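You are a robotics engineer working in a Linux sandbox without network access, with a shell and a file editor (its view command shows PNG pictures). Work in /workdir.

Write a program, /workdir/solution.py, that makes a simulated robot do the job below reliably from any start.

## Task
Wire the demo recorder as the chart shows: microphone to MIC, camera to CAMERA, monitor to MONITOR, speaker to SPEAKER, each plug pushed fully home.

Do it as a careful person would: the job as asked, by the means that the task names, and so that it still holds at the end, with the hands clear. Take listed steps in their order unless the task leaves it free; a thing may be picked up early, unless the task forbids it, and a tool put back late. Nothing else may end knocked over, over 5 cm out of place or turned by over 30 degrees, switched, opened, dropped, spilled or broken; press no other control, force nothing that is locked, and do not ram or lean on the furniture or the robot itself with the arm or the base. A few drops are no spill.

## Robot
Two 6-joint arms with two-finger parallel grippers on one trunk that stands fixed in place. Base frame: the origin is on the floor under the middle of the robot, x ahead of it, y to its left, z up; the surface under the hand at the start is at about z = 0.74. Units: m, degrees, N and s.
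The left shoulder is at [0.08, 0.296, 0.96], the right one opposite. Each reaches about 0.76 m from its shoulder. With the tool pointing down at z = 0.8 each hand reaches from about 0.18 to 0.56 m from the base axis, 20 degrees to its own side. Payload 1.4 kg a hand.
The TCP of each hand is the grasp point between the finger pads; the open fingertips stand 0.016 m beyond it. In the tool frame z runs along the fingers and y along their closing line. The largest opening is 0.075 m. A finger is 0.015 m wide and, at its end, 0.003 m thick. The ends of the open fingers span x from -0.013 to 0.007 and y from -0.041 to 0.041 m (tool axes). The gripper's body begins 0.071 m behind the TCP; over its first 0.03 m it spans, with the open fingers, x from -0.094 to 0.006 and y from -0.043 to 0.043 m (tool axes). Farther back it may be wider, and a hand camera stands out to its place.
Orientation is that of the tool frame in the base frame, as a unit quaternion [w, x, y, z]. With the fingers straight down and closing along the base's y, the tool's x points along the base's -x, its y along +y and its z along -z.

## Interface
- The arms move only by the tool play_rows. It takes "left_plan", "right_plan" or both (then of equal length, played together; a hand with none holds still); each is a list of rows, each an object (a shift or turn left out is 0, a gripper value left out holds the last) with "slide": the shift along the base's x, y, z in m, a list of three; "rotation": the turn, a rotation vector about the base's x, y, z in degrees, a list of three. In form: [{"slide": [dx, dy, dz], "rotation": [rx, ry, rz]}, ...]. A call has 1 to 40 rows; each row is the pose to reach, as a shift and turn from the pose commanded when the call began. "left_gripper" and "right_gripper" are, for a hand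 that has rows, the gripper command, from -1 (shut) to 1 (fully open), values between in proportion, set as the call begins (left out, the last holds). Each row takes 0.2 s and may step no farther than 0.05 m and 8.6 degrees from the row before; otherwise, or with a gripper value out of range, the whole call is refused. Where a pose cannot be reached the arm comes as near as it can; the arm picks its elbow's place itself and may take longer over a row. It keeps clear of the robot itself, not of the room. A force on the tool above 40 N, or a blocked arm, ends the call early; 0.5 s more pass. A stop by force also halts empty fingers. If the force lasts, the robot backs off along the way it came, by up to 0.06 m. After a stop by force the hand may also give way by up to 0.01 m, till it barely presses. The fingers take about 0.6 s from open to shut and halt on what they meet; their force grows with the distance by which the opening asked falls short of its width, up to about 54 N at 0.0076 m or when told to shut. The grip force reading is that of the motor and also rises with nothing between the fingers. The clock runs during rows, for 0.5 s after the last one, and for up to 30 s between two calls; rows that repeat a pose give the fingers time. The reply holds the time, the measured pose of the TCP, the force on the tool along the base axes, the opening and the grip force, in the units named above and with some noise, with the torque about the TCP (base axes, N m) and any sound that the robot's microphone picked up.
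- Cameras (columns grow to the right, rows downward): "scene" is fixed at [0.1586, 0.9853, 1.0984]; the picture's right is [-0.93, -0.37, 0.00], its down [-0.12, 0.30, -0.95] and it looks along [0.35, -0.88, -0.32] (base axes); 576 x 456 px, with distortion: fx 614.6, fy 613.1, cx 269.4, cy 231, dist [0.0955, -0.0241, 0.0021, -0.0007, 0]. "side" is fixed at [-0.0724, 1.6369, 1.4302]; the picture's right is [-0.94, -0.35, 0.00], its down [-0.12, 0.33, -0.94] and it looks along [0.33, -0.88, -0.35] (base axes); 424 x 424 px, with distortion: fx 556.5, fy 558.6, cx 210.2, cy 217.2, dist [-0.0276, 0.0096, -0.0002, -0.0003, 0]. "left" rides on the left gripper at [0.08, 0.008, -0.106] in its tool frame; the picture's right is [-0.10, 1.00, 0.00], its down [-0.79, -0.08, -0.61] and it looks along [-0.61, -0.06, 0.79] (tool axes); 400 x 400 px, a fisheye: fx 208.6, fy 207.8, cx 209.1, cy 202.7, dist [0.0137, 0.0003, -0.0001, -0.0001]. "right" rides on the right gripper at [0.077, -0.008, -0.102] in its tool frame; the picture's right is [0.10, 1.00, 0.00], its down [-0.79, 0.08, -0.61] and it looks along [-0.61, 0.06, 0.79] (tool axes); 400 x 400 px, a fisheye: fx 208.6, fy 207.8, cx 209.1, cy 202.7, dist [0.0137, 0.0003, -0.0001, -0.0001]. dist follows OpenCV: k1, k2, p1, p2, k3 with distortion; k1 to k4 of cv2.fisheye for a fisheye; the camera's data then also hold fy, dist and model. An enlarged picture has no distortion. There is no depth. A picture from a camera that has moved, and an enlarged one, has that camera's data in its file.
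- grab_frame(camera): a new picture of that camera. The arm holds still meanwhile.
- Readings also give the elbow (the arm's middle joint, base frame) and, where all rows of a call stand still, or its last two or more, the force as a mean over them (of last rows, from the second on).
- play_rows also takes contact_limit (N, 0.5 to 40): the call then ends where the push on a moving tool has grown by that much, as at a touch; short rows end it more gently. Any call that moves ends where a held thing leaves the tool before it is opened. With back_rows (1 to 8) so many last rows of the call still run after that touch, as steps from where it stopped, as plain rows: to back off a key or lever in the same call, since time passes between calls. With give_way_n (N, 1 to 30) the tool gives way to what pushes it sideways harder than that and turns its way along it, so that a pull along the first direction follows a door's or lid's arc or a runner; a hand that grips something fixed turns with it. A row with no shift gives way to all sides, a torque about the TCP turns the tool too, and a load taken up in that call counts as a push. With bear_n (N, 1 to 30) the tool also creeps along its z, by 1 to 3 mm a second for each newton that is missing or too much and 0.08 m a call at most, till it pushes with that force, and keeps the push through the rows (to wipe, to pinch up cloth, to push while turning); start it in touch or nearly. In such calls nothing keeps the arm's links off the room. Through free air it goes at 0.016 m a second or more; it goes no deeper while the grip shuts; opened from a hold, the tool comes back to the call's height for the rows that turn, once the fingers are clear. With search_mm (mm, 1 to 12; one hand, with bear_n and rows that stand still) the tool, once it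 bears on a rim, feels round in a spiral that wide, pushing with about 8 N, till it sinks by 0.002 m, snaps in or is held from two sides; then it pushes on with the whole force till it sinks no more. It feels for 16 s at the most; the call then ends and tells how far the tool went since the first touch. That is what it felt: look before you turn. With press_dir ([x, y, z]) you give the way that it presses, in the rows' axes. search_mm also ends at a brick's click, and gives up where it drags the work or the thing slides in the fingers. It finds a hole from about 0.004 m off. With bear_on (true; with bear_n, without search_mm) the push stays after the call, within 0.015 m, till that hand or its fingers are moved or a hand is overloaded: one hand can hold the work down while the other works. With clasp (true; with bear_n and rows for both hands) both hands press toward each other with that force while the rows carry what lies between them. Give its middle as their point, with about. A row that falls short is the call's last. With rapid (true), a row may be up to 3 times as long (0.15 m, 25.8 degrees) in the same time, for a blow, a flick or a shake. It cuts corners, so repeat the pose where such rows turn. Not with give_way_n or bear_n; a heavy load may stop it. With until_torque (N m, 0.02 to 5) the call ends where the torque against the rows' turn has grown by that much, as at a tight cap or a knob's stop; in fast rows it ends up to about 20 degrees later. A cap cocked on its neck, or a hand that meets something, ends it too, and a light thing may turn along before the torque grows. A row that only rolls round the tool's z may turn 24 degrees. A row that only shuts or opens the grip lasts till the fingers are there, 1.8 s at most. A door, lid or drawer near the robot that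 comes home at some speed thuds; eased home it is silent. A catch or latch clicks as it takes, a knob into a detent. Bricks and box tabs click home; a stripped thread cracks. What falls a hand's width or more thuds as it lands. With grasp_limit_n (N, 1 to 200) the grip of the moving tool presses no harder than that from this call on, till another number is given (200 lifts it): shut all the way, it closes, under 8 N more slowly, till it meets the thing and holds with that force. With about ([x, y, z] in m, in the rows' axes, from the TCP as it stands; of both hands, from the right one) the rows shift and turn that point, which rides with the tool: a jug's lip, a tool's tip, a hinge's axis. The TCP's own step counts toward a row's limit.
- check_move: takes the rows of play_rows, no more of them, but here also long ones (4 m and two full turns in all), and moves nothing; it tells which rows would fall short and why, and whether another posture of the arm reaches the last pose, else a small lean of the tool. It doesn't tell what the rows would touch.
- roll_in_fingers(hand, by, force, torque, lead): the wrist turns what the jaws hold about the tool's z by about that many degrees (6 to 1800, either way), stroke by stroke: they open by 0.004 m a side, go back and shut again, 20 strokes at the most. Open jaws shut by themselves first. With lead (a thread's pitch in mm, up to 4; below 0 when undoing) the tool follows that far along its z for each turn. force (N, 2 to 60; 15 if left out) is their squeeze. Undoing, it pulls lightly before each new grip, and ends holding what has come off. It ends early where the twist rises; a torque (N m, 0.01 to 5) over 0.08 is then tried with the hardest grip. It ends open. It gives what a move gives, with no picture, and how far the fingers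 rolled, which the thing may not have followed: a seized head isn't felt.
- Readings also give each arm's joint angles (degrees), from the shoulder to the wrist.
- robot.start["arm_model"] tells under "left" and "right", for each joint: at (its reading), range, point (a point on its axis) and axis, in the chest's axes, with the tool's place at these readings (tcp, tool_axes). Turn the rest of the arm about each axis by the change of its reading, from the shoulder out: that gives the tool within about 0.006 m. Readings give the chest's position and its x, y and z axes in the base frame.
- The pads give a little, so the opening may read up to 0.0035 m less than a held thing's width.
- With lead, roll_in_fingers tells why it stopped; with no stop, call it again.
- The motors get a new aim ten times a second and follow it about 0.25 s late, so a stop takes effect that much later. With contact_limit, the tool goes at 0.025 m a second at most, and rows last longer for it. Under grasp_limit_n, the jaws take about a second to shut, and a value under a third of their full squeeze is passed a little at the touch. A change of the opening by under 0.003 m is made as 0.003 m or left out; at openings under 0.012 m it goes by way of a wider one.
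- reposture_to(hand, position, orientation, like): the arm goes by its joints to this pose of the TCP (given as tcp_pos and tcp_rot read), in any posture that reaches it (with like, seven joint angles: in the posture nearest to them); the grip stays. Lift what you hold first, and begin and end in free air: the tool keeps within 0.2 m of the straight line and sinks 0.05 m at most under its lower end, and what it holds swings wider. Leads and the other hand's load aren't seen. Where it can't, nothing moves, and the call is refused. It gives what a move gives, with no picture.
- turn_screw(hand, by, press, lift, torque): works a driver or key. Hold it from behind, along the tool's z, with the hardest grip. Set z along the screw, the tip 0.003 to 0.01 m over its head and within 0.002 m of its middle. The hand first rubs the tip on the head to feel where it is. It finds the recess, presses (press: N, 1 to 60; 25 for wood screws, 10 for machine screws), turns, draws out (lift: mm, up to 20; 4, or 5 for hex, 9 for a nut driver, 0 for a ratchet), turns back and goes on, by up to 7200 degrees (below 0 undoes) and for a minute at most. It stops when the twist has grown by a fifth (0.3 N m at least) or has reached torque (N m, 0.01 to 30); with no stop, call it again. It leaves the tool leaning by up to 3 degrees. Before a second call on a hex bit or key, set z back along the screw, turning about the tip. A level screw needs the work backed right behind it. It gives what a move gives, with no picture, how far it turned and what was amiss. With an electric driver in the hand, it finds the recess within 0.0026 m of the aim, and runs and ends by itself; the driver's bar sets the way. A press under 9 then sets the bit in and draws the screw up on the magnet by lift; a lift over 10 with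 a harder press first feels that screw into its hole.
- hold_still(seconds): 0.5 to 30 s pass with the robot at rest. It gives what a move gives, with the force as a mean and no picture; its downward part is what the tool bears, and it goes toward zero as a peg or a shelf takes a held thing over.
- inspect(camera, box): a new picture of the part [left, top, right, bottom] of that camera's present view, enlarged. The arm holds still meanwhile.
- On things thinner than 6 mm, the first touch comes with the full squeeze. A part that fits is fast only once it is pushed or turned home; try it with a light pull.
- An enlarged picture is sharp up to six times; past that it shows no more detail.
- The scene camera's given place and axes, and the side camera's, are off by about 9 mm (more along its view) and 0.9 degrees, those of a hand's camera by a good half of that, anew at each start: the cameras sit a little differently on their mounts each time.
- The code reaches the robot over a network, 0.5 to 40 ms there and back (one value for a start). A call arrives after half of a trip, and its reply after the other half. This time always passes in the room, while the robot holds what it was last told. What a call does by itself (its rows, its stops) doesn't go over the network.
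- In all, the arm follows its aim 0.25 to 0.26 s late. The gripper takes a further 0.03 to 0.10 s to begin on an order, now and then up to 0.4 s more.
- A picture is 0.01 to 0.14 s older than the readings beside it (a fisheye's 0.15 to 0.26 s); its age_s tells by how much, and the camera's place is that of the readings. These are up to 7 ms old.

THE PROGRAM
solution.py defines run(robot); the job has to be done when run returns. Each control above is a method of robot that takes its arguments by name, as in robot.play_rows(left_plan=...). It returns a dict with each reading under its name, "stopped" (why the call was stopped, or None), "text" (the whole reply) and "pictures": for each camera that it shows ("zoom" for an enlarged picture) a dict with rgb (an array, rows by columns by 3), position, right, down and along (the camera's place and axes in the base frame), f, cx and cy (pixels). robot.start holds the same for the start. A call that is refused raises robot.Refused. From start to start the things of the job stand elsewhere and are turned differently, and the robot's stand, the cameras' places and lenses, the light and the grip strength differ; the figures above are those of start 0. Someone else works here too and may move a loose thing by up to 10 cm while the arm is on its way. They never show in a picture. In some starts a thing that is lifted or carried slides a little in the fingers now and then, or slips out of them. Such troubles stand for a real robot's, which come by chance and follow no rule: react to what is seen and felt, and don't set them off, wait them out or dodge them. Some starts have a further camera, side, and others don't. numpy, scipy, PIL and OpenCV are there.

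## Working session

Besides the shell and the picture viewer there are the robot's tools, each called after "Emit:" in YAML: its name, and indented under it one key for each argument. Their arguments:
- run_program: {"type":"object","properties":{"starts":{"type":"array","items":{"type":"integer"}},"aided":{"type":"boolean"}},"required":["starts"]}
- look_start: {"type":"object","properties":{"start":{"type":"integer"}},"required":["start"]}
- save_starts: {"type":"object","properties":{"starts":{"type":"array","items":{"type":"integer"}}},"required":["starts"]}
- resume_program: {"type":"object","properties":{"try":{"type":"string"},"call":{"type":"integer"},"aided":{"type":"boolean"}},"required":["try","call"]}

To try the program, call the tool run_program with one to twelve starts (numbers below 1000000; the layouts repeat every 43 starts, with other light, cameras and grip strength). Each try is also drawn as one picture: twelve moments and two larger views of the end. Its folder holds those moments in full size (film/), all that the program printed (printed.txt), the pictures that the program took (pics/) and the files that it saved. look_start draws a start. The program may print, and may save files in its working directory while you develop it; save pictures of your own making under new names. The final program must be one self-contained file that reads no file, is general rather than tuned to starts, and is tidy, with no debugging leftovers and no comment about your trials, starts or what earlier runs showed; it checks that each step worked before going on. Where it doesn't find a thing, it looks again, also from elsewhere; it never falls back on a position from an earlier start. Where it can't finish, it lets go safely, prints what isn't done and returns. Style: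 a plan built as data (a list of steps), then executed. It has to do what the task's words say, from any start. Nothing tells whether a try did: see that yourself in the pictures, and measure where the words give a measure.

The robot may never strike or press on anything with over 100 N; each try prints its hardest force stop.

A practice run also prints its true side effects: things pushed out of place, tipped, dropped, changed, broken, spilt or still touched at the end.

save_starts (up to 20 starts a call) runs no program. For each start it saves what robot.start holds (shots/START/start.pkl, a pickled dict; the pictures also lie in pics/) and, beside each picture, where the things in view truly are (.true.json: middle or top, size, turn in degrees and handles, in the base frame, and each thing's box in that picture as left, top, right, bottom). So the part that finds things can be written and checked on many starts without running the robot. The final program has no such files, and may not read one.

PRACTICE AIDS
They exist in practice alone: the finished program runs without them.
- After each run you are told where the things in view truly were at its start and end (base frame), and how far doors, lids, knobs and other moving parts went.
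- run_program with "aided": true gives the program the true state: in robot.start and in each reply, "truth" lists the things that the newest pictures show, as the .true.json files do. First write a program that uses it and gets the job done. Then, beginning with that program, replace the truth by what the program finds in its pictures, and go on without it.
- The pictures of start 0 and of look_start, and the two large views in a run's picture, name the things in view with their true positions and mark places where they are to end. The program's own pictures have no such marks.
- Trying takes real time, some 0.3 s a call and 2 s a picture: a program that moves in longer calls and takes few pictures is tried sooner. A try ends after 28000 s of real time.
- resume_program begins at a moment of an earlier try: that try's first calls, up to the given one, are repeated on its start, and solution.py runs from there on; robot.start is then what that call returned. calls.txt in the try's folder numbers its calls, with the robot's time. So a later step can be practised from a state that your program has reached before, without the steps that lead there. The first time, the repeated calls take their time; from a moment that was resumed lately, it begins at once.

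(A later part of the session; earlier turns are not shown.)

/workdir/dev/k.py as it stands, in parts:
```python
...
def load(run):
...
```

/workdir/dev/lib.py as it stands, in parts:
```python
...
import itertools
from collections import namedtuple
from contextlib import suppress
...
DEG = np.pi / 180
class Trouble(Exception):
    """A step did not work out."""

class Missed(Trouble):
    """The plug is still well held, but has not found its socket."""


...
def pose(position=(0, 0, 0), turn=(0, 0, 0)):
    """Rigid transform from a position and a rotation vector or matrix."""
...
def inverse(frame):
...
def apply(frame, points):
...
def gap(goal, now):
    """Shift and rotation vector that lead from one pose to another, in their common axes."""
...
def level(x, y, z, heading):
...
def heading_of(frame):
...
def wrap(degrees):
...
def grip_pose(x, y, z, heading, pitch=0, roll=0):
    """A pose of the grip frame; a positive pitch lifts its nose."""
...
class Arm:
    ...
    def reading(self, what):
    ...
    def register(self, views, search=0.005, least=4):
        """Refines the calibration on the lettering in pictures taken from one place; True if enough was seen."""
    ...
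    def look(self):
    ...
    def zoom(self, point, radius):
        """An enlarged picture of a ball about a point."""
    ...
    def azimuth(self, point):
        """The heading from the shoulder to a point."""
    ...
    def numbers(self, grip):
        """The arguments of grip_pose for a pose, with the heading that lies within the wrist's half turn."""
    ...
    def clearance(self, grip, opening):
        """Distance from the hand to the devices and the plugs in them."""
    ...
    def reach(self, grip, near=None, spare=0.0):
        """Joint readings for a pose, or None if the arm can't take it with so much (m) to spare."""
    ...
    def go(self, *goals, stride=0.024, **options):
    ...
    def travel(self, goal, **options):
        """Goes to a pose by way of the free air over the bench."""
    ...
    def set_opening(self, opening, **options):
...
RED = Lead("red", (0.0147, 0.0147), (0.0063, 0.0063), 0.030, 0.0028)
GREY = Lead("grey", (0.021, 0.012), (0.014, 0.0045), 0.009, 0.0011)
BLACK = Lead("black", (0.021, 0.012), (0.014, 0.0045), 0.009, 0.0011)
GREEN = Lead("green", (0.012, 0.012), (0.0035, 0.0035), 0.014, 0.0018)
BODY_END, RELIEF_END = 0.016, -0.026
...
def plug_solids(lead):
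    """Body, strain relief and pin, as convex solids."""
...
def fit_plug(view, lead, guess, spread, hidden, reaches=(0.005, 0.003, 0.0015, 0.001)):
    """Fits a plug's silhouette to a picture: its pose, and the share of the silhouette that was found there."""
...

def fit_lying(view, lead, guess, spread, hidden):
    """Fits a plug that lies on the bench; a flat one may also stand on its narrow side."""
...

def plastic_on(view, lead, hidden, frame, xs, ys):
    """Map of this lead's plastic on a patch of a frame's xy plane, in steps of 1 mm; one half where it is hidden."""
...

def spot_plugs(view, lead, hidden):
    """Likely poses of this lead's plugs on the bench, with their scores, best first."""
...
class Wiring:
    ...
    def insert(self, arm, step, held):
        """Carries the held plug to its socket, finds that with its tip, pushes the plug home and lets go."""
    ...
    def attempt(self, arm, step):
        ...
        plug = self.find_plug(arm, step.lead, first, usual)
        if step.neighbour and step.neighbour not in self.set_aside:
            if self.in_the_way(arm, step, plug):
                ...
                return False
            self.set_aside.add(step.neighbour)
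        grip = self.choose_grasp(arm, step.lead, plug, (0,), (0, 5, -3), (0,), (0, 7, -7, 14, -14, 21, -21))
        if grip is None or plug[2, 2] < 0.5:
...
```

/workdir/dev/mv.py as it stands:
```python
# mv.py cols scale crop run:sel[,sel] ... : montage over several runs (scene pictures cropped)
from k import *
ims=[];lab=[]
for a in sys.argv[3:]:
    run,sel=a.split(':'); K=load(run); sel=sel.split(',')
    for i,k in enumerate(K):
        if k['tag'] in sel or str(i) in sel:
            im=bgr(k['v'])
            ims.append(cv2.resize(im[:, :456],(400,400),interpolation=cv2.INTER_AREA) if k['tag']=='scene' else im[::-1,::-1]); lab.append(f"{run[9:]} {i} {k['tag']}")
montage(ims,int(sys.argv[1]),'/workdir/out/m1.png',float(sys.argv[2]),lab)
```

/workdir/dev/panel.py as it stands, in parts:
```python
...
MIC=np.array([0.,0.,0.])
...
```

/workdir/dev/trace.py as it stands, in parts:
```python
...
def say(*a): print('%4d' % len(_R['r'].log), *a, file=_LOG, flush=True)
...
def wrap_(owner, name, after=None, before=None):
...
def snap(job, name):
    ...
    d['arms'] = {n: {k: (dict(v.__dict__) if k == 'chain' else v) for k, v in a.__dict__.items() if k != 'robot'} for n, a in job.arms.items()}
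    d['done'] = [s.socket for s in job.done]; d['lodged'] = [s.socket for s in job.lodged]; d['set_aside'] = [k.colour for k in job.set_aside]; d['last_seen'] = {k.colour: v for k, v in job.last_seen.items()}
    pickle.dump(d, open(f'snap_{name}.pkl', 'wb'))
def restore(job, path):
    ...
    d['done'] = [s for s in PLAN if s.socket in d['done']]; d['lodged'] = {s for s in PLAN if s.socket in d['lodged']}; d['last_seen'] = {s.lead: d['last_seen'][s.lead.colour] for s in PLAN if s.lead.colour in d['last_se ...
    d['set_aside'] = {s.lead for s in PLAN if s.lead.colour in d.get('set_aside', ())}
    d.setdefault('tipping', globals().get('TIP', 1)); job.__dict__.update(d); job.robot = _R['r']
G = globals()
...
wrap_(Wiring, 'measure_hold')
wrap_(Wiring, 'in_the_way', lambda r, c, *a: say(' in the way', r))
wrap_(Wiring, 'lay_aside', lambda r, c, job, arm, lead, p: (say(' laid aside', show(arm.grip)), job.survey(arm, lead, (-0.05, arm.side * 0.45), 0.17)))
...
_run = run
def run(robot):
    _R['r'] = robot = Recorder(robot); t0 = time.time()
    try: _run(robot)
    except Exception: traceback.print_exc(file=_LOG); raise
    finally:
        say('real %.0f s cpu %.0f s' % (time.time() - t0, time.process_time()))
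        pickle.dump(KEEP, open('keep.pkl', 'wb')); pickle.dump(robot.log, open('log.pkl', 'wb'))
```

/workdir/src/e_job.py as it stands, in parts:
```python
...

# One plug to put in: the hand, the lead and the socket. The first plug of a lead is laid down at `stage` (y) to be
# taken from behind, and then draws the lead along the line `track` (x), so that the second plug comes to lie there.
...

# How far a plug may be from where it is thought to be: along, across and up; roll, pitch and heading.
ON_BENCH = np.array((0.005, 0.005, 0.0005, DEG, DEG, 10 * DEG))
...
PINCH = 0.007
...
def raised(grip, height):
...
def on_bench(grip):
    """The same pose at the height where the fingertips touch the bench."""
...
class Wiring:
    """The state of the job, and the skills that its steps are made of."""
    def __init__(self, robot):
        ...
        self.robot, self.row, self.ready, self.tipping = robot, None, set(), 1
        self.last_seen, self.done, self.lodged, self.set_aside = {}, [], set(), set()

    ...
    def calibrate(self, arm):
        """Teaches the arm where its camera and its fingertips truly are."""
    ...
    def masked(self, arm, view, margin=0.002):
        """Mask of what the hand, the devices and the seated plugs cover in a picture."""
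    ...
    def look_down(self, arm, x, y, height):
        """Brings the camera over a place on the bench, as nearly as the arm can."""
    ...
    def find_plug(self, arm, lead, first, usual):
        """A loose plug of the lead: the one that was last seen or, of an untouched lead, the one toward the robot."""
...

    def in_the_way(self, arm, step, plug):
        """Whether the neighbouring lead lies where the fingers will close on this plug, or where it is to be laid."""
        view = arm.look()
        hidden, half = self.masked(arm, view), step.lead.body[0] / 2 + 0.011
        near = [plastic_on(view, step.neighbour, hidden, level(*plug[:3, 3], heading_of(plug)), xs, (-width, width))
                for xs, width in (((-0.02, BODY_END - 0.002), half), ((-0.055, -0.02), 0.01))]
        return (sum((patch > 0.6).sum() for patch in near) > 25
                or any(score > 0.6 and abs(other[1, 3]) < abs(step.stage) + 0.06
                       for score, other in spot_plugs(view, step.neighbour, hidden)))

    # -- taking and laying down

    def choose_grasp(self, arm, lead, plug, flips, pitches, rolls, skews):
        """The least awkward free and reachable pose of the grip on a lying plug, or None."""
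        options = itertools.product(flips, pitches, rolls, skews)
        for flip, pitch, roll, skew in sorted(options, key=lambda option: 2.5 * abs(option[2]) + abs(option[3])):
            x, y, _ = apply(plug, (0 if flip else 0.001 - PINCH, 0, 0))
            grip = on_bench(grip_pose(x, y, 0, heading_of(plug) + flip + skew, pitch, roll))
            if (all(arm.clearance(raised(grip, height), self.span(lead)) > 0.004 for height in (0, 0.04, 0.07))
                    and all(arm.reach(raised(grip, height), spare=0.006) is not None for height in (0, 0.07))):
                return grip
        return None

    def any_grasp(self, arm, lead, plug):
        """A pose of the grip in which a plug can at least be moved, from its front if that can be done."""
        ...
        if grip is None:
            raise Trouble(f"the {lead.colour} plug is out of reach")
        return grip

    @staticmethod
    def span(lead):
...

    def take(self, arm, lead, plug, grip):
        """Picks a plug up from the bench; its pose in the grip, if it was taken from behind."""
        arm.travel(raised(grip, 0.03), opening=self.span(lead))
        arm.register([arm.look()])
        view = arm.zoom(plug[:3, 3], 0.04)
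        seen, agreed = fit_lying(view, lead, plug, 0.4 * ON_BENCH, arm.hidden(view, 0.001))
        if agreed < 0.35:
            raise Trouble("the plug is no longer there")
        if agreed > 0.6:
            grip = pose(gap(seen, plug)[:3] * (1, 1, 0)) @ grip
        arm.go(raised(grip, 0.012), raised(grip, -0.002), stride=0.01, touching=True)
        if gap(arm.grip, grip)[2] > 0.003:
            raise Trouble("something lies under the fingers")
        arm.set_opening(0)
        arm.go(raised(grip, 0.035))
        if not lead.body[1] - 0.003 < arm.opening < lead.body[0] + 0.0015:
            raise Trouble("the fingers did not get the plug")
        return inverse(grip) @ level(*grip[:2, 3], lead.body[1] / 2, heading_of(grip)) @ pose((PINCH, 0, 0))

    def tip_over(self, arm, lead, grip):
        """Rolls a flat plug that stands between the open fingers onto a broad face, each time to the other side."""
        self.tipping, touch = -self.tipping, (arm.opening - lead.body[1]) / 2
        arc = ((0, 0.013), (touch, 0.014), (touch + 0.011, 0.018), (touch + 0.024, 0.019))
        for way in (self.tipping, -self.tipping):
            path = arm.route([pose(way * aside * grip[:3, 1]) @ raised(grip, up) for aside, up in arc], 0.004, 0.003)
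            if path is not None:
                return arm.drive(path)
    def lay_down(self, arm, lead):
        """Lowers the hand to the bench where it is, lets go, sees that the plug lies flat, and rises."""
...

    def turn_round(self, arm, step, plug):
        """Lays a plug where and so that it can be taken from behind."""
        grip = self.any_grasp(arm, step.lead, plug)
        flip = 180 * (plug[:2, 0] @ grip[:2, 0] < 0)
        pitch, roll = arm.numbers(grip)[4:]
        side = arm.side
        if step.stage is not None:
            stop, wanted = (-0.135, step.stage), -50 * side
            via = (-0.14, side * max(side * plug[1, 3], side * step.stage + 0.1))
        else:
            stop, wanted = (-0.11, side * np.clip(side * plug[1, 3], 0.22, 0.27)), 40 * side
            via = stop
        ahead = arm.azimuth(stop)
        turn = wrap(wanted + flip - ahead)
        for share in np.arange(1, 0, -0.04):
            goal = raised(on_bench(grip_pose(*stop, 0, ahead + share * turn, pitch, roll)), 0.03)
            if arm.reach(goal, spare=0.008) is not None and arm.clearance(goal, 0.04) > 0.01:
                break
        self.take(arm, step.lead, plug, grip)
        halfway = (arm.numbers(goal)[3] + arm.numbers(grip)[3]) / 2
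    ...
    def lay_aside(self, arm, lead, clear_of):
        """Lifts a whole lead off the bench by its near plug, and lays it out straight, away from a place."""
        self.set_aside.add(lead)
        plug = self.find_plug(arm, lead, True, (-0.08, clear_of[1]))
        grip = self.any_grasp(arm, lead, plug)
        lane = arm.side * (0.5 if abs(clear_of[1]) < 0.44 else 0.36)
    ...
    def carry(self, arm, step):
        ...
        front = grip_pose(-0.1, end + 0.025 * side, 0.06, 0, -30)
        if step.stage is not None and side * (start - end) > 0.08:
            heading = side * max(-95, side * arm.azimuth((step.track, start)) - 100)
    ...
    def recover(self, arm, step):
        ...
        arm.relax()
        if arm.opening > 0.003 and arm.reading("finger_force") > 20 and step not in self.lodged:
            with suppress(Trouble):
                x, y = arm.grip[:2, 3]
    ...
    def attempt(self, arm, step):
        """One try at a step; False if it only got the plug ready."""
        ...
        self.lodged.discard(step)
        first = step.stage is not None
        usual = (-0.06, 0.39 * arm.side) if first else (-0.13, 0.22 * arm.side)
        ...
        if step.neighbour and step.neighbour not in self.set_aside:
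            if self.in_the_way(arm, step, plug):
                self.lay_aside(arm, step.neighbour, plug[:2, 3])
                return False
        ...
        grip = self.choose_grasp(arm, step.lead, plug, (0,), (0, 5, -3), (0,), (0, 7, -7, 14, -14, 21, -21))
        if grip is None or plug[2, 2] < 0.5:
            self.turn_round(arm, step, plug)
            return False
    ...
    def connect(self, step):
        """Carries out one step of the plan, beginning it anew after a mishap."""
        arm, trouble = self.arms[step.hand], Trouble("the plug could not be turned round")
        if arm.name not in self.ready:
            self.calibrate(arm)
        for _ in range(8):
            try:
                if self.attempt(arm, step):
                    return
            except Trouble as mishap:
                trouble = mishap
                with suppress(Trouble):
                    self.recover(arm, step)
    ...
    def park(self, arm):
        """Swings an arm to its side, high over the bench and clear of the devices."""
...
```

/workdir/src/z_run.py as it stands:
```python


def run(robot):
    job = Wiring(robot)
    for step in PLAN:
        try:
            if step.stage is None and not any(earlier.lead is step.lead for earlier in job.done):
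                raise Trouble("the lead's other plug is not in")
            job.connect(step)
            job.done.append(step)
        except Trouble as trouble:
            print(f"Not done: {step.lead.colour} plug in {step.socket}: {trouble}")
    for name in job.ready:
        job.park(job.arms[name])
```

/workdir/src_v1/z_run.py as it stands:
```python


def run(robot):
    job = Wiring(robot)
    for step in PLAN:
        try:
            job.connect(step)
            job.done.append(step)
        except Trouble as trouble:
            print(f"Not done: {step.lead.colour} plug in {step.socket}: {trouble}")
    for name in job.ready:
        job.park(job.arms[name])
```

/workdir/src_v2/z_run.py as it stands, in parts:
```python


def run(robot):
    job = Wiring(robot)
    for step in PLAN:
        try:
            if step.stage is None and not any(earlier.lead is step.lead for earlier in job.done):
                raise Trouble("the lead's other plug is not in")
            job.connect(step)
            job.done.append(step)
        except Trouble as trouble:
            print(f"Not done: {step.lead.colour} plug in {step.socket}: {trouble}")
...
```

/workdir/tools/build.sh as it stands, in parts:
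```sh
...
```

View /workdir/out/m1.png

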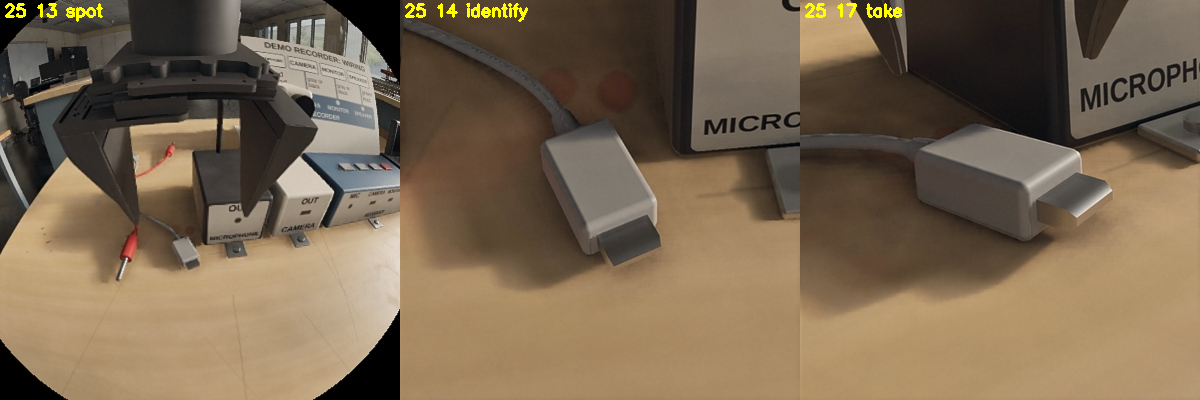

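```bash
cd /workdir; for s in 4310 4315 4339; do echo == $s; head -24 runs/030_start$s/trace.txt | cut -c1-170; done; python3 - <<'E'
import json,glob
for s in (10,15,39):
    d=json.load(open(sorted(glob.glob(f'/workdir/shots/{s}/**/*scene*.true.json',recursive=True))[0]))
    d=d if isinstance(d,list) else d.get('things',d)
    print(s,[(t['name'][:14],t.get('middle'),t.get('turn')) for t in d if 'plug' in t['name'] or 'chart' in t['name']] if isinstance(d,list) else list(d)[:5])
E
```

```text
== 4310
   0 == step MIC
   0   rows ['(360.0 310.0 740.0 | 42.0 0.0 0.0)', '(365.0 295.0 740.0 | 54.0 0.0 0.0)', '(360.0 330.0 740.0 | 30.0 0.0 0.0)', '(365.0 280.0 740.0 | 66.0 0.0 0.0)']
   1 !! connect/calibrate/find_devices/travel no way leads there
   2   reg#0 find_devices False [0. 0. 0. 0. 0. 0.]
   2   reg#1 find_devices False [0. 0. 0. 0. 0. 0.]
   2   reg#2 find_devices False [0. 0. 0. 0. 0. 0.]
   2   reg#3 find_devices False [0. 0. 0. 0. 0. 0.]
   2   reg#4 find_devices False [0. 0. 0. 0. 0. 0.]
   2   rows ['(360.0 310.0 740.0 | 42.0 0.0 0.0)', '(365.0 295.0 740.0 | 54.0 0.0 0.0)', '(360.0 330.0 740.0 | 30.0 0.0 0.0)', '(365.0 280.0 740.0 | 66.0 0.0 0.0)']
   2 !! connect/calibrate/find_devices/travel no way leads there
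   3   reg#5 find_devices False [0. 0. 0. 0. 0. 0.]
   3   reg#6 find_devices False [0. 0. 0. 0. 0. 0.]
   3   reg#7 find_devices False [0. 0. 0. 0. 0. 0.]
   3   reg#8 find_devices False [0. 0. 0. 0. 0. 0.]
   3   reg#9 find_devices False [0. 0. 0. 0. 0. 0.]
   3   rows ['(360.0 310.0 740.0 | 42.0 0.0 0.0)', '(365.0 295.0 740.0 | 54.0 0.0 0.0)', '(360.0 330.0 740.0 | 30.0 0.0 0.0)', '(365.0 280.0 740.0 | 66.0 0.0 0.0)']
   3 !! connect/calibrate/find_devices/travel no way leads there
   4   reg#10 find_devices False [0. 0. 0. 0. 0. 0.]
   4   reg#11 find_devices False [0. 0. 0. 0. 0. 0.]
   4   reg#12 find_devices False [0. 0. 0. 0. 0. 0.]
   4   reg#13 find_devices False [0. 0. 0. 0. 0. 0.]
   4   reg#14 find_devices False [0. 0. 0. 0. 0. 0.]
   4   rows ['(360.0 310.0 740.0 | 42.0 0.0 0.0)', '(365.0 295.0 740.0 | 54.0 0.0 0.0)', '(360.0 330.0 740.0 | 30.0 0.0 0.0)', '(365.0 280.0 740.0 | 66.0 0.0 0.0)']
   4 !! connect/calibrate/find_devices/travel no way leads there
== 4315
   0 == step MIC
   0   rows ['(360.0 350.0 740.0 | 45.0 0.0 0.0)', '(355.0 360.0 740.0 | 33.0 0.0 0.0)', '(370.0 340.0 740.0 | 57.0 0.0 0.0)', '(360.0 375.0 740.0 | 21.0 0.0 0.0)']
   1 !! connect/calibrate/find_devices/travel no way leads there
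   2   reg#0 find_devices False [0. 0. 0. 0. 0. 0.]
   2   reg#1 find_devices False [0. 0. 0. 0. 0. 0.]
   2   reg#2 find_devices False [0. 0. 0. 0. 0. 0.]
   2   reg#3 find_devices False [0. 0. 0. 0. 0. 0.]
   2   reg#4 find_devices False [0. 0. 0. 0. 0. 0.]
   2   rows ['(360.0 350.0 740.0 | 45.0 0.0 0.0)', '(355.0 360.0 740.0 | 33.0 0.0 0.0)', '(370.0 340.0 740.0 | 57.0 0.0 0.0)', '(355.0 375.0 740.0 | 21.0 0.0 0.0)']
   2 !! connect/calibrate/find_devices/travel no way leads there
   3   reg#5 find_devices False [0. 0. 0. 0. 0. 0.]
   3   reg#6 find_devices False [0. 0. 0. 0. 0. 0.]
   3   reg#7 find_devices False [0. 0. 0. 0. 0. 0.]
   3   reg#8 find_devices False [0. 0. 0. 0. 0. 0.]
   3   reg#9 find_devices False [0. 0. 0. 0. 0. 0.]
   3   rows ['(360.0 350.0 740.0 | 45.0 0.0 0.0)', '(355.0 360.0 740.0 | 33.0 0.0 0.0)', '(370.0 340.0 740.0 | 57.0 0.0 0.0)', '(375.0 335.0 740.0 | 69.0 0.0 0.0)']
   3 !! connect/calibrate/find_devices/travel no way leads there
   4   reg#10 find_devices False [0. 0. 0. 0. 0. 0.]
   4   reg#11 find_devices False [0. 0. 0. 0. 0. 0.]
   4   reg#12 find_devices False [0. 0. 0. 0. 0. 0.]
   4   reg#13 find_devices False [0. 0. 0. 0. 0. 0.]
   4   reg#14 find_devices False [0. 0. 0. 0. 0. 0.]
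   4   rows ['(360.0 350.0 740.0 | 45.0 0.0 0.0)', '(355.0 360.0 740.0 | 33.0 0.0 0.0)', '(370.0 340.0 740.0 | 57.0 0.0 0.0)', '(375.0 335.0 740.0 | 69.0 0.0 0.0)']
   4 !! connect/calibrate/find_devices/travel no way leads there
== 4339
   0 == step MIC
   0   rows ['(370.0 360.0 740.0 | 48.0 0.0 0.0)', '(360.0 370.0 740.0 | 36.0 0.0 0.0)', '(380.0 350.0 740.0 | 60.0 0.0 0.0)', '(380.0 245.0 740.0 | 66.0 0.0 0.0)']
   1 !! connect/calibrate/find_devices/travel no way leads there
   2   reg#0 find_devices False [0. 0. 0. 0. 0. 0.]
   2   reg#1 find_devices False [0. 0. 0. 0. 0. 0.]
   2   reg#2 find_devices False [0. 0. 0. 0. 0. 0.]
   2   reg#3 find_devices False [0. 0. 0. 0. 0. 0.]
   2   reg#4 find_devices False [0. 0. 0. 0. 0. 0.]
   2   rows ['(370.0 360.0 740.0 | 48.0 0.0 0.0)', '(360.0 370.0 740.0 | 36.0 0.0 0.0)', '(380.0 350.0 740.0 | 60.0 0.0 0.0)', '(365.0 385.0 740.0 | 24.0 0.0 0.0)']
   4   reg#5 find_devices True [ 8.2  4.8 -7.5  1.7  2.2  1.8]
   6   reg#6 calibrate True [-2.1 -1.2  2.4 -0.4 -0.1 -0.3]
   6 !! connect/calibrate/travel no way leads there
   6 !! connect/calibrate/travel no way leads there
   6 !! connect/calibrate/travel no way leads there
   7    [play_rows] left hand out of reach, approached as far as the arm can: row 8 (row 8: the arm would meet the robot's body; short by 0.004 m and 2.0 degrees)
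   7 !! connect/calibrate/travel the left arm was stopped: out of reach
   9   reg#7 calibrate True [ 4.1 -0.9  0.8 -0.6 -0.1 -0.2]
  11   tips True [ 1.3 -4.8 -4.3  0.   0.1  0.3]
  11 !! connect/calibrate/travel no way leads there
  11 !! connect/calibrate the left arm could not get its bearings
  11 == step CAMERA
  11 !! connect/calibrate/find_devices/travel no way leads there
  12   reg#8 find_devices False [0. 0. 0. 0. 0. 0.]
  12   reg#9 find_devices False [0. 0. 0. 0. 0. 0.]
10 [('red microphone', None, None), ('red microphone', None, None), ('grey video plu', None, None), ('grey video plu', None, None), ('black video pl', None, None), ('black video pl', None, None), ('green speaker ', None, None), ('green speaker ', None, None)]
15 [('red microphone', None, None), ('red microphone', None, None), ('grey video plu', None, None), ('grey video plu', None, None), ('black video pl', None, None), ('black video pl', None, None), ('green speaker ', None, None), ('green speaker ', None, None)]
39 [('red microphone', None, None), ('red microphone', None, None), ('grey video plu', None, None), ('grey video plu', None, None), ('black video pl', None, None), ('black video pl', None, None), ('green speaker ', None, None), ('green speaker ', None, None), ('wiring chart', None, None)]
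```

```bash
cd /workdir; python3 - <<'E'
import sys; sys.path.insert(0,'tools')
from montage import montage
import cv2,glob
ims=[];lab=[]
for s in (10,15,39):
    for c in ('scene','side','left'):
        f=glob.glob(f'/workdir/shots/{s}/**/*{c}.png',recursive=True)
        if f: im=cv2.imread(f[0]); ims.append(cv2.resize(im if c!='left' else im[::-1,::-1],(500,440))); lab.append(f'{s} {c}')
montage(ims,3,'/workdir/out/m1.png',0.9,lab)
E
```

```text
(no output)
```

View /workdir/out/m1.png

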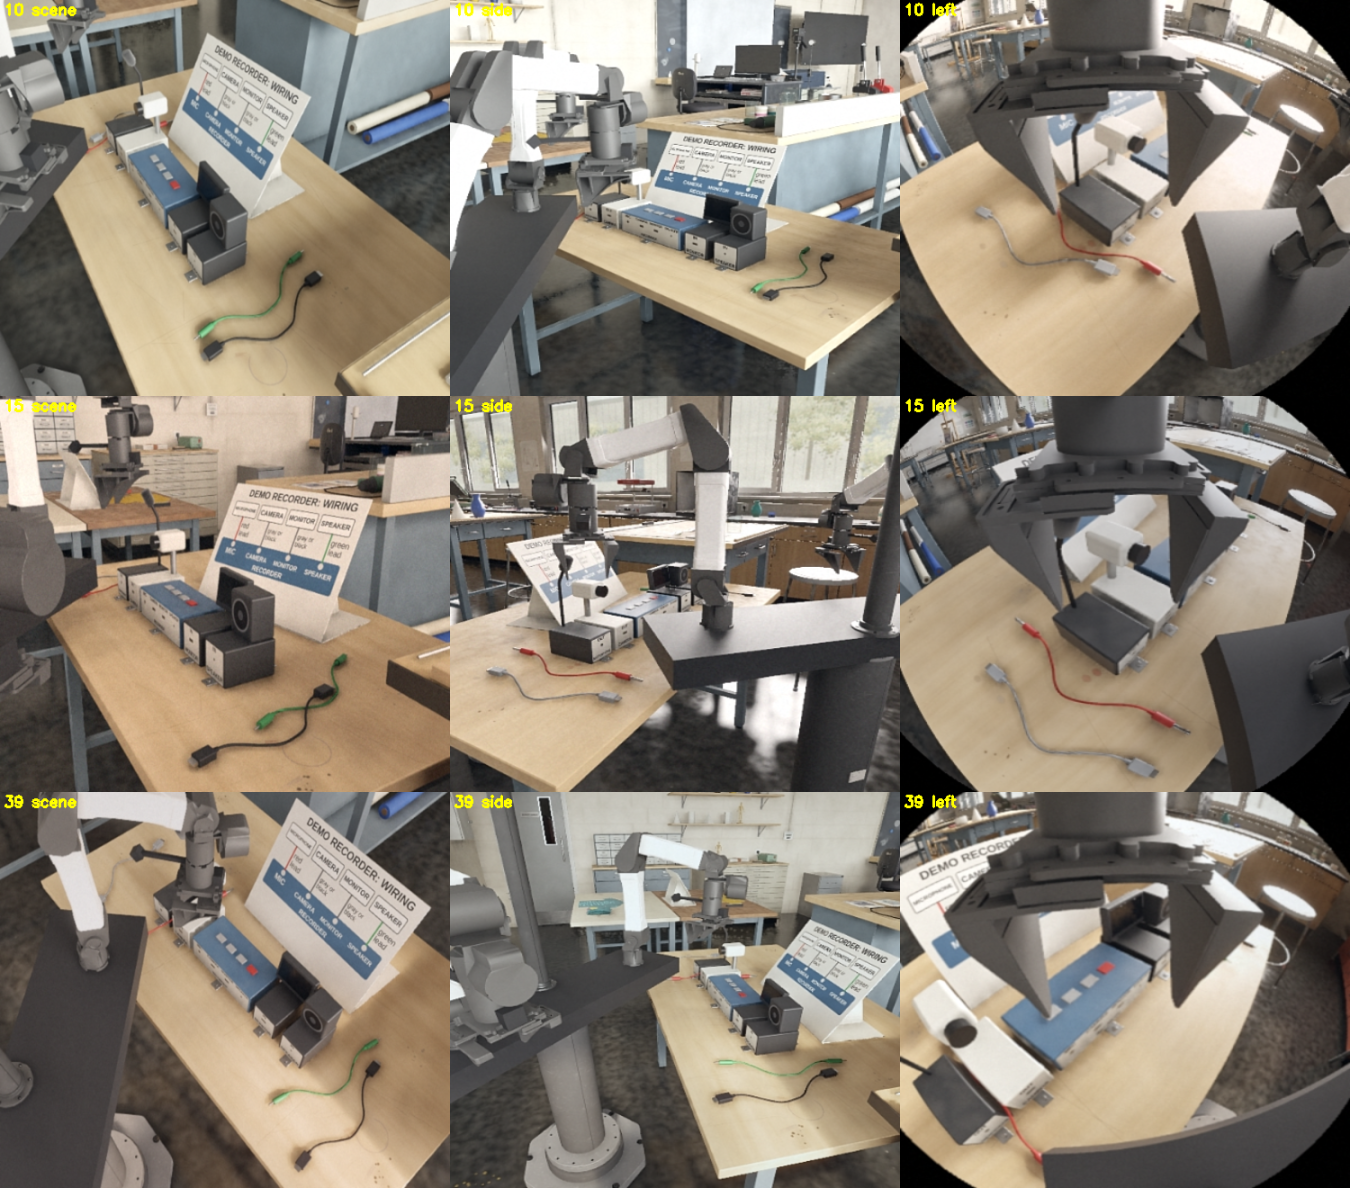

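```bash
cd /workdir; cp -r src src_v3
python3 - <<'E'
import sys; sys.path.insert(0,'tools')
from ed import *
method(D,'fit_lying','''
def resting(lead, x, y, heading, pitch=0, roll=0):
    """The pose of a plug that touches the bench in this attitude."""
    plug = grip_pose(x, y, 0, heading, pitch, roll)
    return pose((0, 0, -apply(plug, np.vstack(plug_solids(lead)))[:, 2].min())) @ plug


def fit_lying(view, lead, guess, spread, hidden, dips=()):
    """Fits a plug on the bench. A flat one may stand on its narrow side, and a bent cable may dip a plug's nose."""
    place = *guess[:2, 3], heading_of(guess)
    best = fit_plug(view, lead, resting(lead, *place), spread, hidden)
    if best[1] > 0.85:
        return best
    loose = np.maximum(spread, (0, 0, 0.0015, 8 * DEG, 5 * DEG, 0))
    fits = [fit_plug(view, lead, resting(lead, *place, -dip), loose, hidden) for dip in dips]
    if lead.body[0] != lead.body[1]:
        fits.append(fit_plug(view, lead, resting(lead, *place, 0, 90), spread[[0, 2, 1, 3, 5, 4]], hidden))
    return max([best] + [other for other in fits if other[1] > best[1] + 0.1], key=lambda result: result[1])
''')
sub(D,'''def spot_plugs(''','''def streaks(mask):
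    """Those blots of a map that are long enough to be pieces of a lead."""
    _, labels, stats, _ = cv2.connectedComponentsWithStats(np.uint8(mask))
    return mask & (stats[:, 2:4].max(1) > 45)[labels]


def spot_plugs(''')
E
tools/build.sh src/z_run.py; cat > dev/t_over.py <<'E'
from k import *
import glob
L={'red':RED,'grey':GREY,'black':BLACK,'green':GREEN}
ims=[];lab=[]
for d in sorted(glob.glob('/workdir/runs/031_start*')):
    run=d.split('/')[-1]; K=load(run)
    for side,(a,b) in((1,('red','grey')),(-1,('black','green'))):
      for tag in('overz','afterz'):
        Z=[k for k in K if k['tag']==tag and k['side']==side]
        if not Z: continue
        fr=level(0,0.42*side,0.003,0); xs,ys=(-0.15,0.3),(-0.16,0.16)
        own,other=(np.max([plastic_on(k['v'],L[c],k['hidden'],fr,xs,ys) for k in Z],axis=0)>0.6 for c in (a,b))
        other=streaks(other); away=cv2.distanceTransform(np.uint8(~other),cv2.DIST_L2,3)
        own=streaks(own&(away>2.5)); contact=np.argwhere(own&(away<8)); pts=np.argwhere(other)
        s=np.linalg.norm(contact-pts[0],axis=1).min() if len(contact) and len(pts) else -1
        print(run[9:],a,tag[0],len(contact),round(s),end=' | ')
        if tag=='overz':
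            im=np.uint8(np.dstack([other,other,own])*255)[::-1,::-1]
            ims.append(np.ascontiguousarray(im)); lab.append(run[9:]+a[:1])
montage(ims,12,'/workdir/out/m1.png',0.38,lab)
E
python3 dev/t_over.py
```

```text
18 red o 0 -1 | 18 black o 265 63 | 18 black a 0 -1 | 22 red o 77 138 | 22 red a 0 -1 | 22 black o 351 118 | 22 black a 0 -1 | 23 red o 241 202 | 23 red a 0 -1 | 23 black o 0 -1 | 25 red o 405 110 | 25 black o 1312 65 | 25 black a 508 200 | 27 red o 387 4 | 27 red a 0 -1 | 27 black o 0 -1 | 3 red o 73 67 | 3 red a 0 -1 | 3 black o 0 -1 | 30 red o 307 61 | 30 red a 0 -1 | 30 black o 0 -1 | 34 red o 73 3 | 34 red a 78 77 | 34 black o 199 235 | 37 red o 366 130 | 37 red a 0 -1 | 37 black o 0 -1 | 40 red o 239 62 | 40 red a 0 -1 | 40 black o 0 -1 | 6 red o 0 -1 | 6 black o 324 69 | 6 black a 0 -1 | 9 red o 0 -1 | 9 black o 197 73 | 
```

View /workdir/out/m1.png

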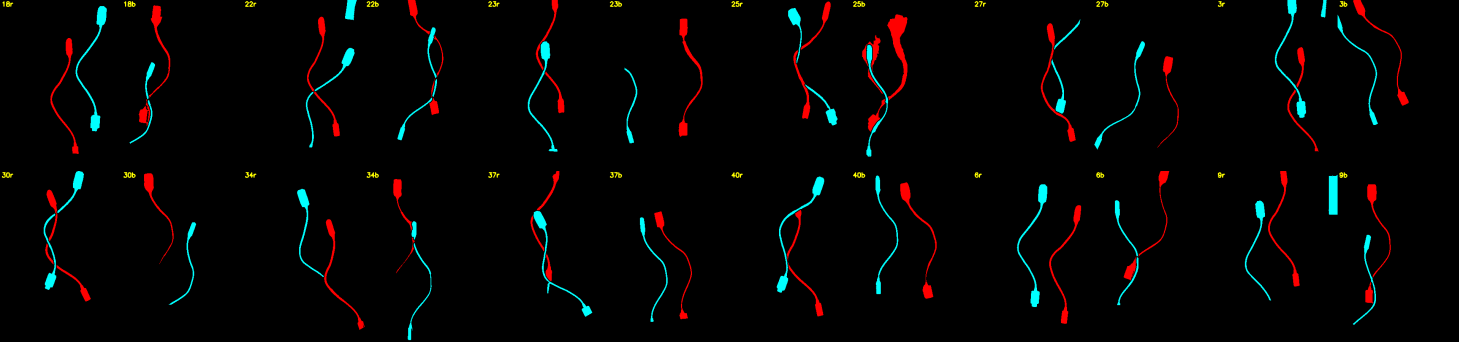

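```bash
cd /workdir; python3 - <<'E'
import sys; sys.path.insert(0,'tools')
from ed import *
s=open(J).read()
a=s.index('# One plug to put in'); b=s.index('# How far a plug may be')
s=s[:a]+'''# One plug to put in: the hand, the lead and the socket. A plug that can't be taken from behind as it lies is first
# laid down at `stage` (x, y, heading). The first plug of a lead draws that along the line `track` (x), so that the
# second plug comes to lie there. A `neighbour` is a lead that still lies loose beside it, and may be in the way.
Step = namedtuple("Step", "hand lead socket stage track neighbour", defaults=(None, None))
PLAN = [Step("left", RED, "MIC", (-0.135, 0.22, -50), -0.12, GREY),
        Step("left", RED, "microphone", (-0.11, 0.24, 30)),
        Step("left", GREY, "CAMERA", (-0.135, 0.32, -50), -0.14),
        Step("left", GREY, "camera", (-0.14, 0.2, 20)),
        Step("right", BLACK, "MONITOR", (-0.135, -0.2, 50), -0.12, GREEN),
        Step("right", BLACK, "monitor", (-0.11, -0.21, -30)),
        Step("right", GREEN, "SPEAKER", (-0.135, -0.26, 50), -0.12),
        Step("right", GREEN, "speaker", (-0.115, -0.25, -30))]

'''+s[b:]
open(J,'w').write(s)
sub(A,'''class Missed(Trouble):''','''class Cramped(Trouble):
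    """A cable lies where the fingers have to go."""


class Missed(Trouble):''')
sub(J,'''self.last_seen, self.done, self.lodged, self.set_aside = {}, [], set(), set()''','''self.last_seen, self.done, self.lodged, self.set_aside, self.cramped = {}, [], set(), set(), False''')
method(J,'in_the_way','''
    def in_the_way(self, arm, step, plug):
        """Whether the neighbouring lead lies where the fingers will close on this plug, or where it is to be laid."""
        view = arm.look()
        hidden, half = self.masked(arm, view), step.lead.body[0] / 2 + 0.011
        near = [plastic_on(view, step.neighbour, hidden, level(*plug[:3, 3], heading_of(plug)), xs, (-width, width))
                for xs, width in (((-0.02, BODY_END - 0.002), half), ((-0.055, -0.02), 0.01))]
        return (sum((patch > 0.6).sum() for patch in near) > 25
                or any(score > 0.6 and abs(other[1, 3]) < abs(step.stage[1]) + 0.06
                       for score, other in spot_plugs(view, step.neighbour, hidden)))

    def crossed(self, arm, step):
        """Whether the two leads touch, while the neighbour's near plug is free to be lifted."""
        self.look_down(arm, 0.055, 0.41 * arm.side, 0.22)
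        arm.register([arm.look()])
        patch = level(0, 0.42 * arm.side, 0.003, 0), (-0.16, 0.3), (-0.16, 0.16)
        views = [arm.zoom((x, 0.42 * arm.side, 0), 0.14) for x in (-0.03, 0.19)]
        own, other = (np.max([plastic_on(view, lead, self.masked(arm, view), *patch) for view in views], axis=0) > 0.6
                      for lead in (step.lead, step.neighbour))
        other = streaks(other)
        apart = cv2.distanceTransform(np.uint8(~other), cv2.DIST_L2, 3)
        contacts = np.argwhere(streaks(own & (apart > 2.5)) & (apart < 8))
        return len(contacts) > 20 and np.linalg.norm(contacts - np.argwhere(other)[0], axis=1).min() > 50
''')
sub(J,'''        options = itertools.product(flips, pitches, rolls, skews)
        for flip, pitch, roll, skew in sorted(options, key=lambda option: 2.5 * abs(option[2]) + abs(option[3])):
''','''        options, stubborn = itertools.product(flips, pitches, rolls, skews), 14 if lead.body[0] > 0.02 else 45
        for flip, pitch, roll, skew in sorted(options, key=lambda one: 2.5 * abs(one[2]) + abs(one[3])
                                              + 2.5 * max(0, abs(one[3]) - stubborn)):
''')
sub(J,'''            raise Trouble(f"the {lead.colour} plug is out of reach")
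        return grip
''','''            raise Trouble(f"the {lead.colour} plug is out of reach")
        return raised(grip, 0.0065 * self.cramped)
''')
method(J,'take','''
    def take(self, arm, lead, plug, grip):
        """Picks a plug up from the bench; its pose in the grip, if it was taken from behind."""
        held = inverse(grip) @ level(*grip[:2, 3], lead.body[1] / 2, heading_of(grip)) @ pose((PINCH, 0, 0))
        skew, self.cramped = abs(plug[:2, 0] @ grip[:2, 1]), False
        arm.travel(raised(grip, 0.03), opening=self.span(lead) + 0.03 * max(0, skew - 0.36))
        arm.register([arm.look()])
        view = arm.zoom(plug[:3, 3], 0.04)
        seen, agreed = fit_lying(view, lead, plug, 0.4 * ON_BENCH, arm.hidden(view, 0.001), (12, 24))
        if agreed < 0.35:
            raise Trouble("the plug is no longer there")
        if agreed > 0.6:
            pitch, heading = np.arcsin(seen[2, 0]) / DEG, heading_of(plug)
            grip = (resting(lead, *seen[:2, 3], heading, pitch * (pitch < -5))
                    @ inverse(resting(lead, *plug[:2, 3], heading)) @ grip)
        arm.go(raised(grip, 0.012), raised(grip, -0.002), stride=0.01, touching=True)
        if gap(arm.grip, grip)[2] > 0.003:
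            raise Cramped("something lies under the fingers")
        arm.set_opening(0)
        if arm.opening > lead.body[0] + 0.0015 + 0.03 * skew * (skew > 0.4):
            raise Cramped("the fingers closed on more than the plug")
        arm.go(raised(grip, 0.035))
        if arm.opening < lead.body[1] - 0.003:
            raise Trouble("the fingers did not get the plug")
        return held
''')
method(J,'turn_round','''
    def turn_round(self, arm, step, plug):
        """Lays a plug where and so that it can be taken from behind."""
        grip = self.any_grasp(arm, step.lead, plug)
        flip = 180 * (plug[:2, 0] @ grip[:2, 0] < 0)
        pitch, roll = arm.numbers(grip)[4:]
        side, (*stop, wanted) = arm.side, step.stage
        via = stop if step.track is None else (-0.14, side * max(side * plug[1, 3], side * stop[1] + 0.1))
        ahead = arm.azimuth(stop)
        turn = wrap(wanted + flip - ahead)
        for share in np.arange(1, 0, -0.04):
            goal = raised(on_bench(grip_pose(*stop, 0, ahead + share * turn, pitch, roll)), 0.03)
            if arm.reach(goal, spare=0.008) is not None and arm.clearance(goal, 0.04) > 0.01:
                break
        self.take(arm, step.lead, plug, grip)
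        halfway = (arm.numbers(goal)[3] + arm.numbers(grip)[3]) / 2
        arm.go(grip_pose(*via, 0.05, halfway, min(pitch, -20)), goal)
        self.lay_down(arm, step.lead)
''')
sub(J,'if step.stage is not None and side * (start - end) > 0.08:','if step.track is not None and side * (start - end) > 0.08:')
sub(J,'first = step.stage is not None','first = step.track is not None')
sub(J,'''            if self.in_the_way(arm, step, plug):
''','''            if self.in_the_way(arm, step, plug) or self.crossed(arm, step):
''')
sub(J,'''        if grip is None or plug[2, 2] < 0.5:
''','''        if grip is None or plug[2, 2] < 0.5 or self.cramped or first and abs(heading_of(plug)) > 145:
''')
sub(J,'''        self.set_aside.add(lead)
        plug = self.find_plug(arm, lead, True, (-0.08, clear_of[1]))
''','''        self.set_aside.add(lead)
        plug = self.find_plug(arm, lead, True, (-0.06, clear_of[1]))
''')
sub(J,'''        if arm.opening > 0.003 and arm.reading("finger_force") > 20 and step not in self.lodged:
''','''        holding = arm.opening > 0.003 and arm.reading("finger_force") > 20
        if holding and step not in self.lodged and not self.cramped:
''')
sub(J,'''                trouble = mishap
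''','''                trouble, self.cramped = mishap, isinstance(mishap, Cramped)
''')
sub(J,'''        if arm.name not in self.ready:
            self.calibrate(arm)
        for _ in range(8):
            try:
                if self.attempt(arm, step):
                    return
''','''        if step.track is None and not any(earlier.lead is step.lead for earlier in self.done):
            raise Trouble("the lead's other plug is not in")
        if arm.name not in self.ready:
            self.calibrate(arm)
        self.cramped = False
        for _ in range(8):
            try:
                if self.attempt(arm, step):
                    return self.done.append(step)
''')
open(Z,'w').write('''

def run(robot):
    job, troubles = Wiring(robot), {}
    for step in PLAN + PLAN:
        if step not in job.done:
            try:
                job.connect(step)
            except Trouble as trouble:
                troubles[step] = trouble
    for name in job.ready:
        job.park(job.arms[name])
    for step in PLAN:
        if step not in job.done:
            print(f"Not done: {step.lead.colour} plug in {step.socket}: {troubles[step]}")
''')
sub(T,"wrap_(Wiring, 'in_the_way'","wrap_(Wiring, 'crossed', lambda r, c, *a: say(' crossed', r))\nwrap_(Wiring, 'in_the_way'")
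sub(T,"d.setdefault('tipping'","d.setdefault('cramped', False); d.setdefault('tipping'")
E
grep -n "lay_aside" -A22 src/e_job.py | sed -n 1,26p
```

```text
284:    def lay_aside(self, arm, lead, clear_of):
285-        """Lifts a whole lead off the bench by its near plug, and lays it out straight, away from a place."""
286-        self.set_aside.add(lead)
287-        plug = self.find_plug(arm, lead, True, (-0.06, clear_of[1]))
288-        grip = self.any_grasp(arm, lead, plug)
289-        lane = arm.side * (0.5 if abs(clear_of[1]) < 0.44 else 0.36)
290-        x, y = plug[:2, 3]
291-        rise = arm.side * max(arm.side * y, 0.35)
292-        way = []
293-        for place in ((x + 0.05, (y + rise) / 2, 0.15), (0.06, rise, 0.31), (0.15, lane, 0.3), (0.08, lane, 0.21),
294-                      (0, lane, 0.11), (-0.1, lane, 0.04)):
295-            poses = (level(*place, share * arm.azimuth(place)) @ grip_pose(-0.04, 0, 0, 0, pitch)
296-                     for pitch in (-24, -12, 0, 12, 24, 36) for share in (0, 0.5, 1))
297-            way += itertools.islice((one for one in poses if arm.reach(one, spare=0.004) is not None), 1)
298-        self.take(arm, lead, plug, grip)
299-        arm.go(*way, stride=0.016)
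300-        self.lay_down(arm, lead)
301-
302-    # -- putting a plug in
303-
304-    def carry(self, arm, step):
305-        """Brings the held plug before its socket; a first plug draws the lead after it, along the bench."""
306-        start, end, side = arm.grip[1, 3], socket_pose(step.socket)[1, 3], arm.side
--
506:                self.lay_aside(arm, step.neighbour, plug[:2, 3])
507-                return False
```

```bash
cd /workdir; python3 - <<'E'
import sys; sys.path.insert(0,'tools')
from ed import *
sub(A,'from collections import namedtuple','from collections import Counter, namedtuple')
sub(J,'self.last_seen, self.done, self.lodged, self.set_aside, self.cramped = {}, [], set(), set(), False','self.last_seen, self.done, self.lodged, self.lifts, self.cramped = {}, [], set(), Counter(), False')
sub(J,'''        self.set_aside.add(lead)
''','''        self.lifts[lead] += 1
''')
sub(J,'if step.neighbour and step.neighbour not in self.set_aside:','if step.neighbour and self.lifts[step.neighbour] < 3:')
sub(J,'''            self.set_aside.add(step.neighbour)
''','''            self.lifts[step.neighbour] = 3
''')
sub(J,'for _ in range(8):','for _ in range(9):')
sub(T,"d['set_aside'] = [k.colour for k in job.set_aside]; ","d['lifts'] = {k.colour: v for k, v in job.lifts.items()}; ")
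sub(T,"d['set_aside'] = {s.lead for s in PLAN if s.lead.colour in d.get('set_aside', ())}","d['lifts'] = Counter({s.lead: d.get('lifts', {}).get(s.lead.colour, 0) for s in PLAN})")
E
tools/build.sh src/z_run.py dev/trace.py; cat > tools/sum.sh <<'E'
#!/bin/bash
# sum.sh RUN: per start, troubles and notable events
for d in /workdir/runs/$1_start*; do s=${d##*start}; echo "== $s (L$((s%43))) $(grep -c DONE $d/trace.txt)/8 $(grep real $d/trace.txt | cut -c1-24) $(cat $d/printed.txt | cut -c1-90 | head -3 | tr '\n' ';')"
awk '/== step/{st=$4} /!!/{m=$0; sub(/.*!! [^ ]* /,"",m); n=split($3,p,"/"); k=st":"p[n]":"substr(m,1,32); if(!(k in c))o[++i]=k; c[k]++} /laid aside/{k=st":ASIDE"; if(!(k in c))o[++i]=k; c[k]++} /tipped/{k=st":TIP"; if(!(k in c))o[++i]=k; c[k]++} /thud/{k=st":THUD"; if(!(k in c))o[++i]=k; c[k]++} / laid \(/{t[st]++; if(t[st]>1||st~/^[a-z]/){k=st":turn"; if(!(k in c))o[++i]=k; c[k]++}} /Traceback/{print "TRACEBACK"} END{for(j=1;j<=i;j++) if(o[j]!~/press_home|follow/) printf "%s%s; ", o[j], (c[o[j]]>1?" x"c[o[j]]:""); if(i)print ""}' $d/trace.txt; done
E
chmod +x tools/sum.sh
```

```text
(no output)
```

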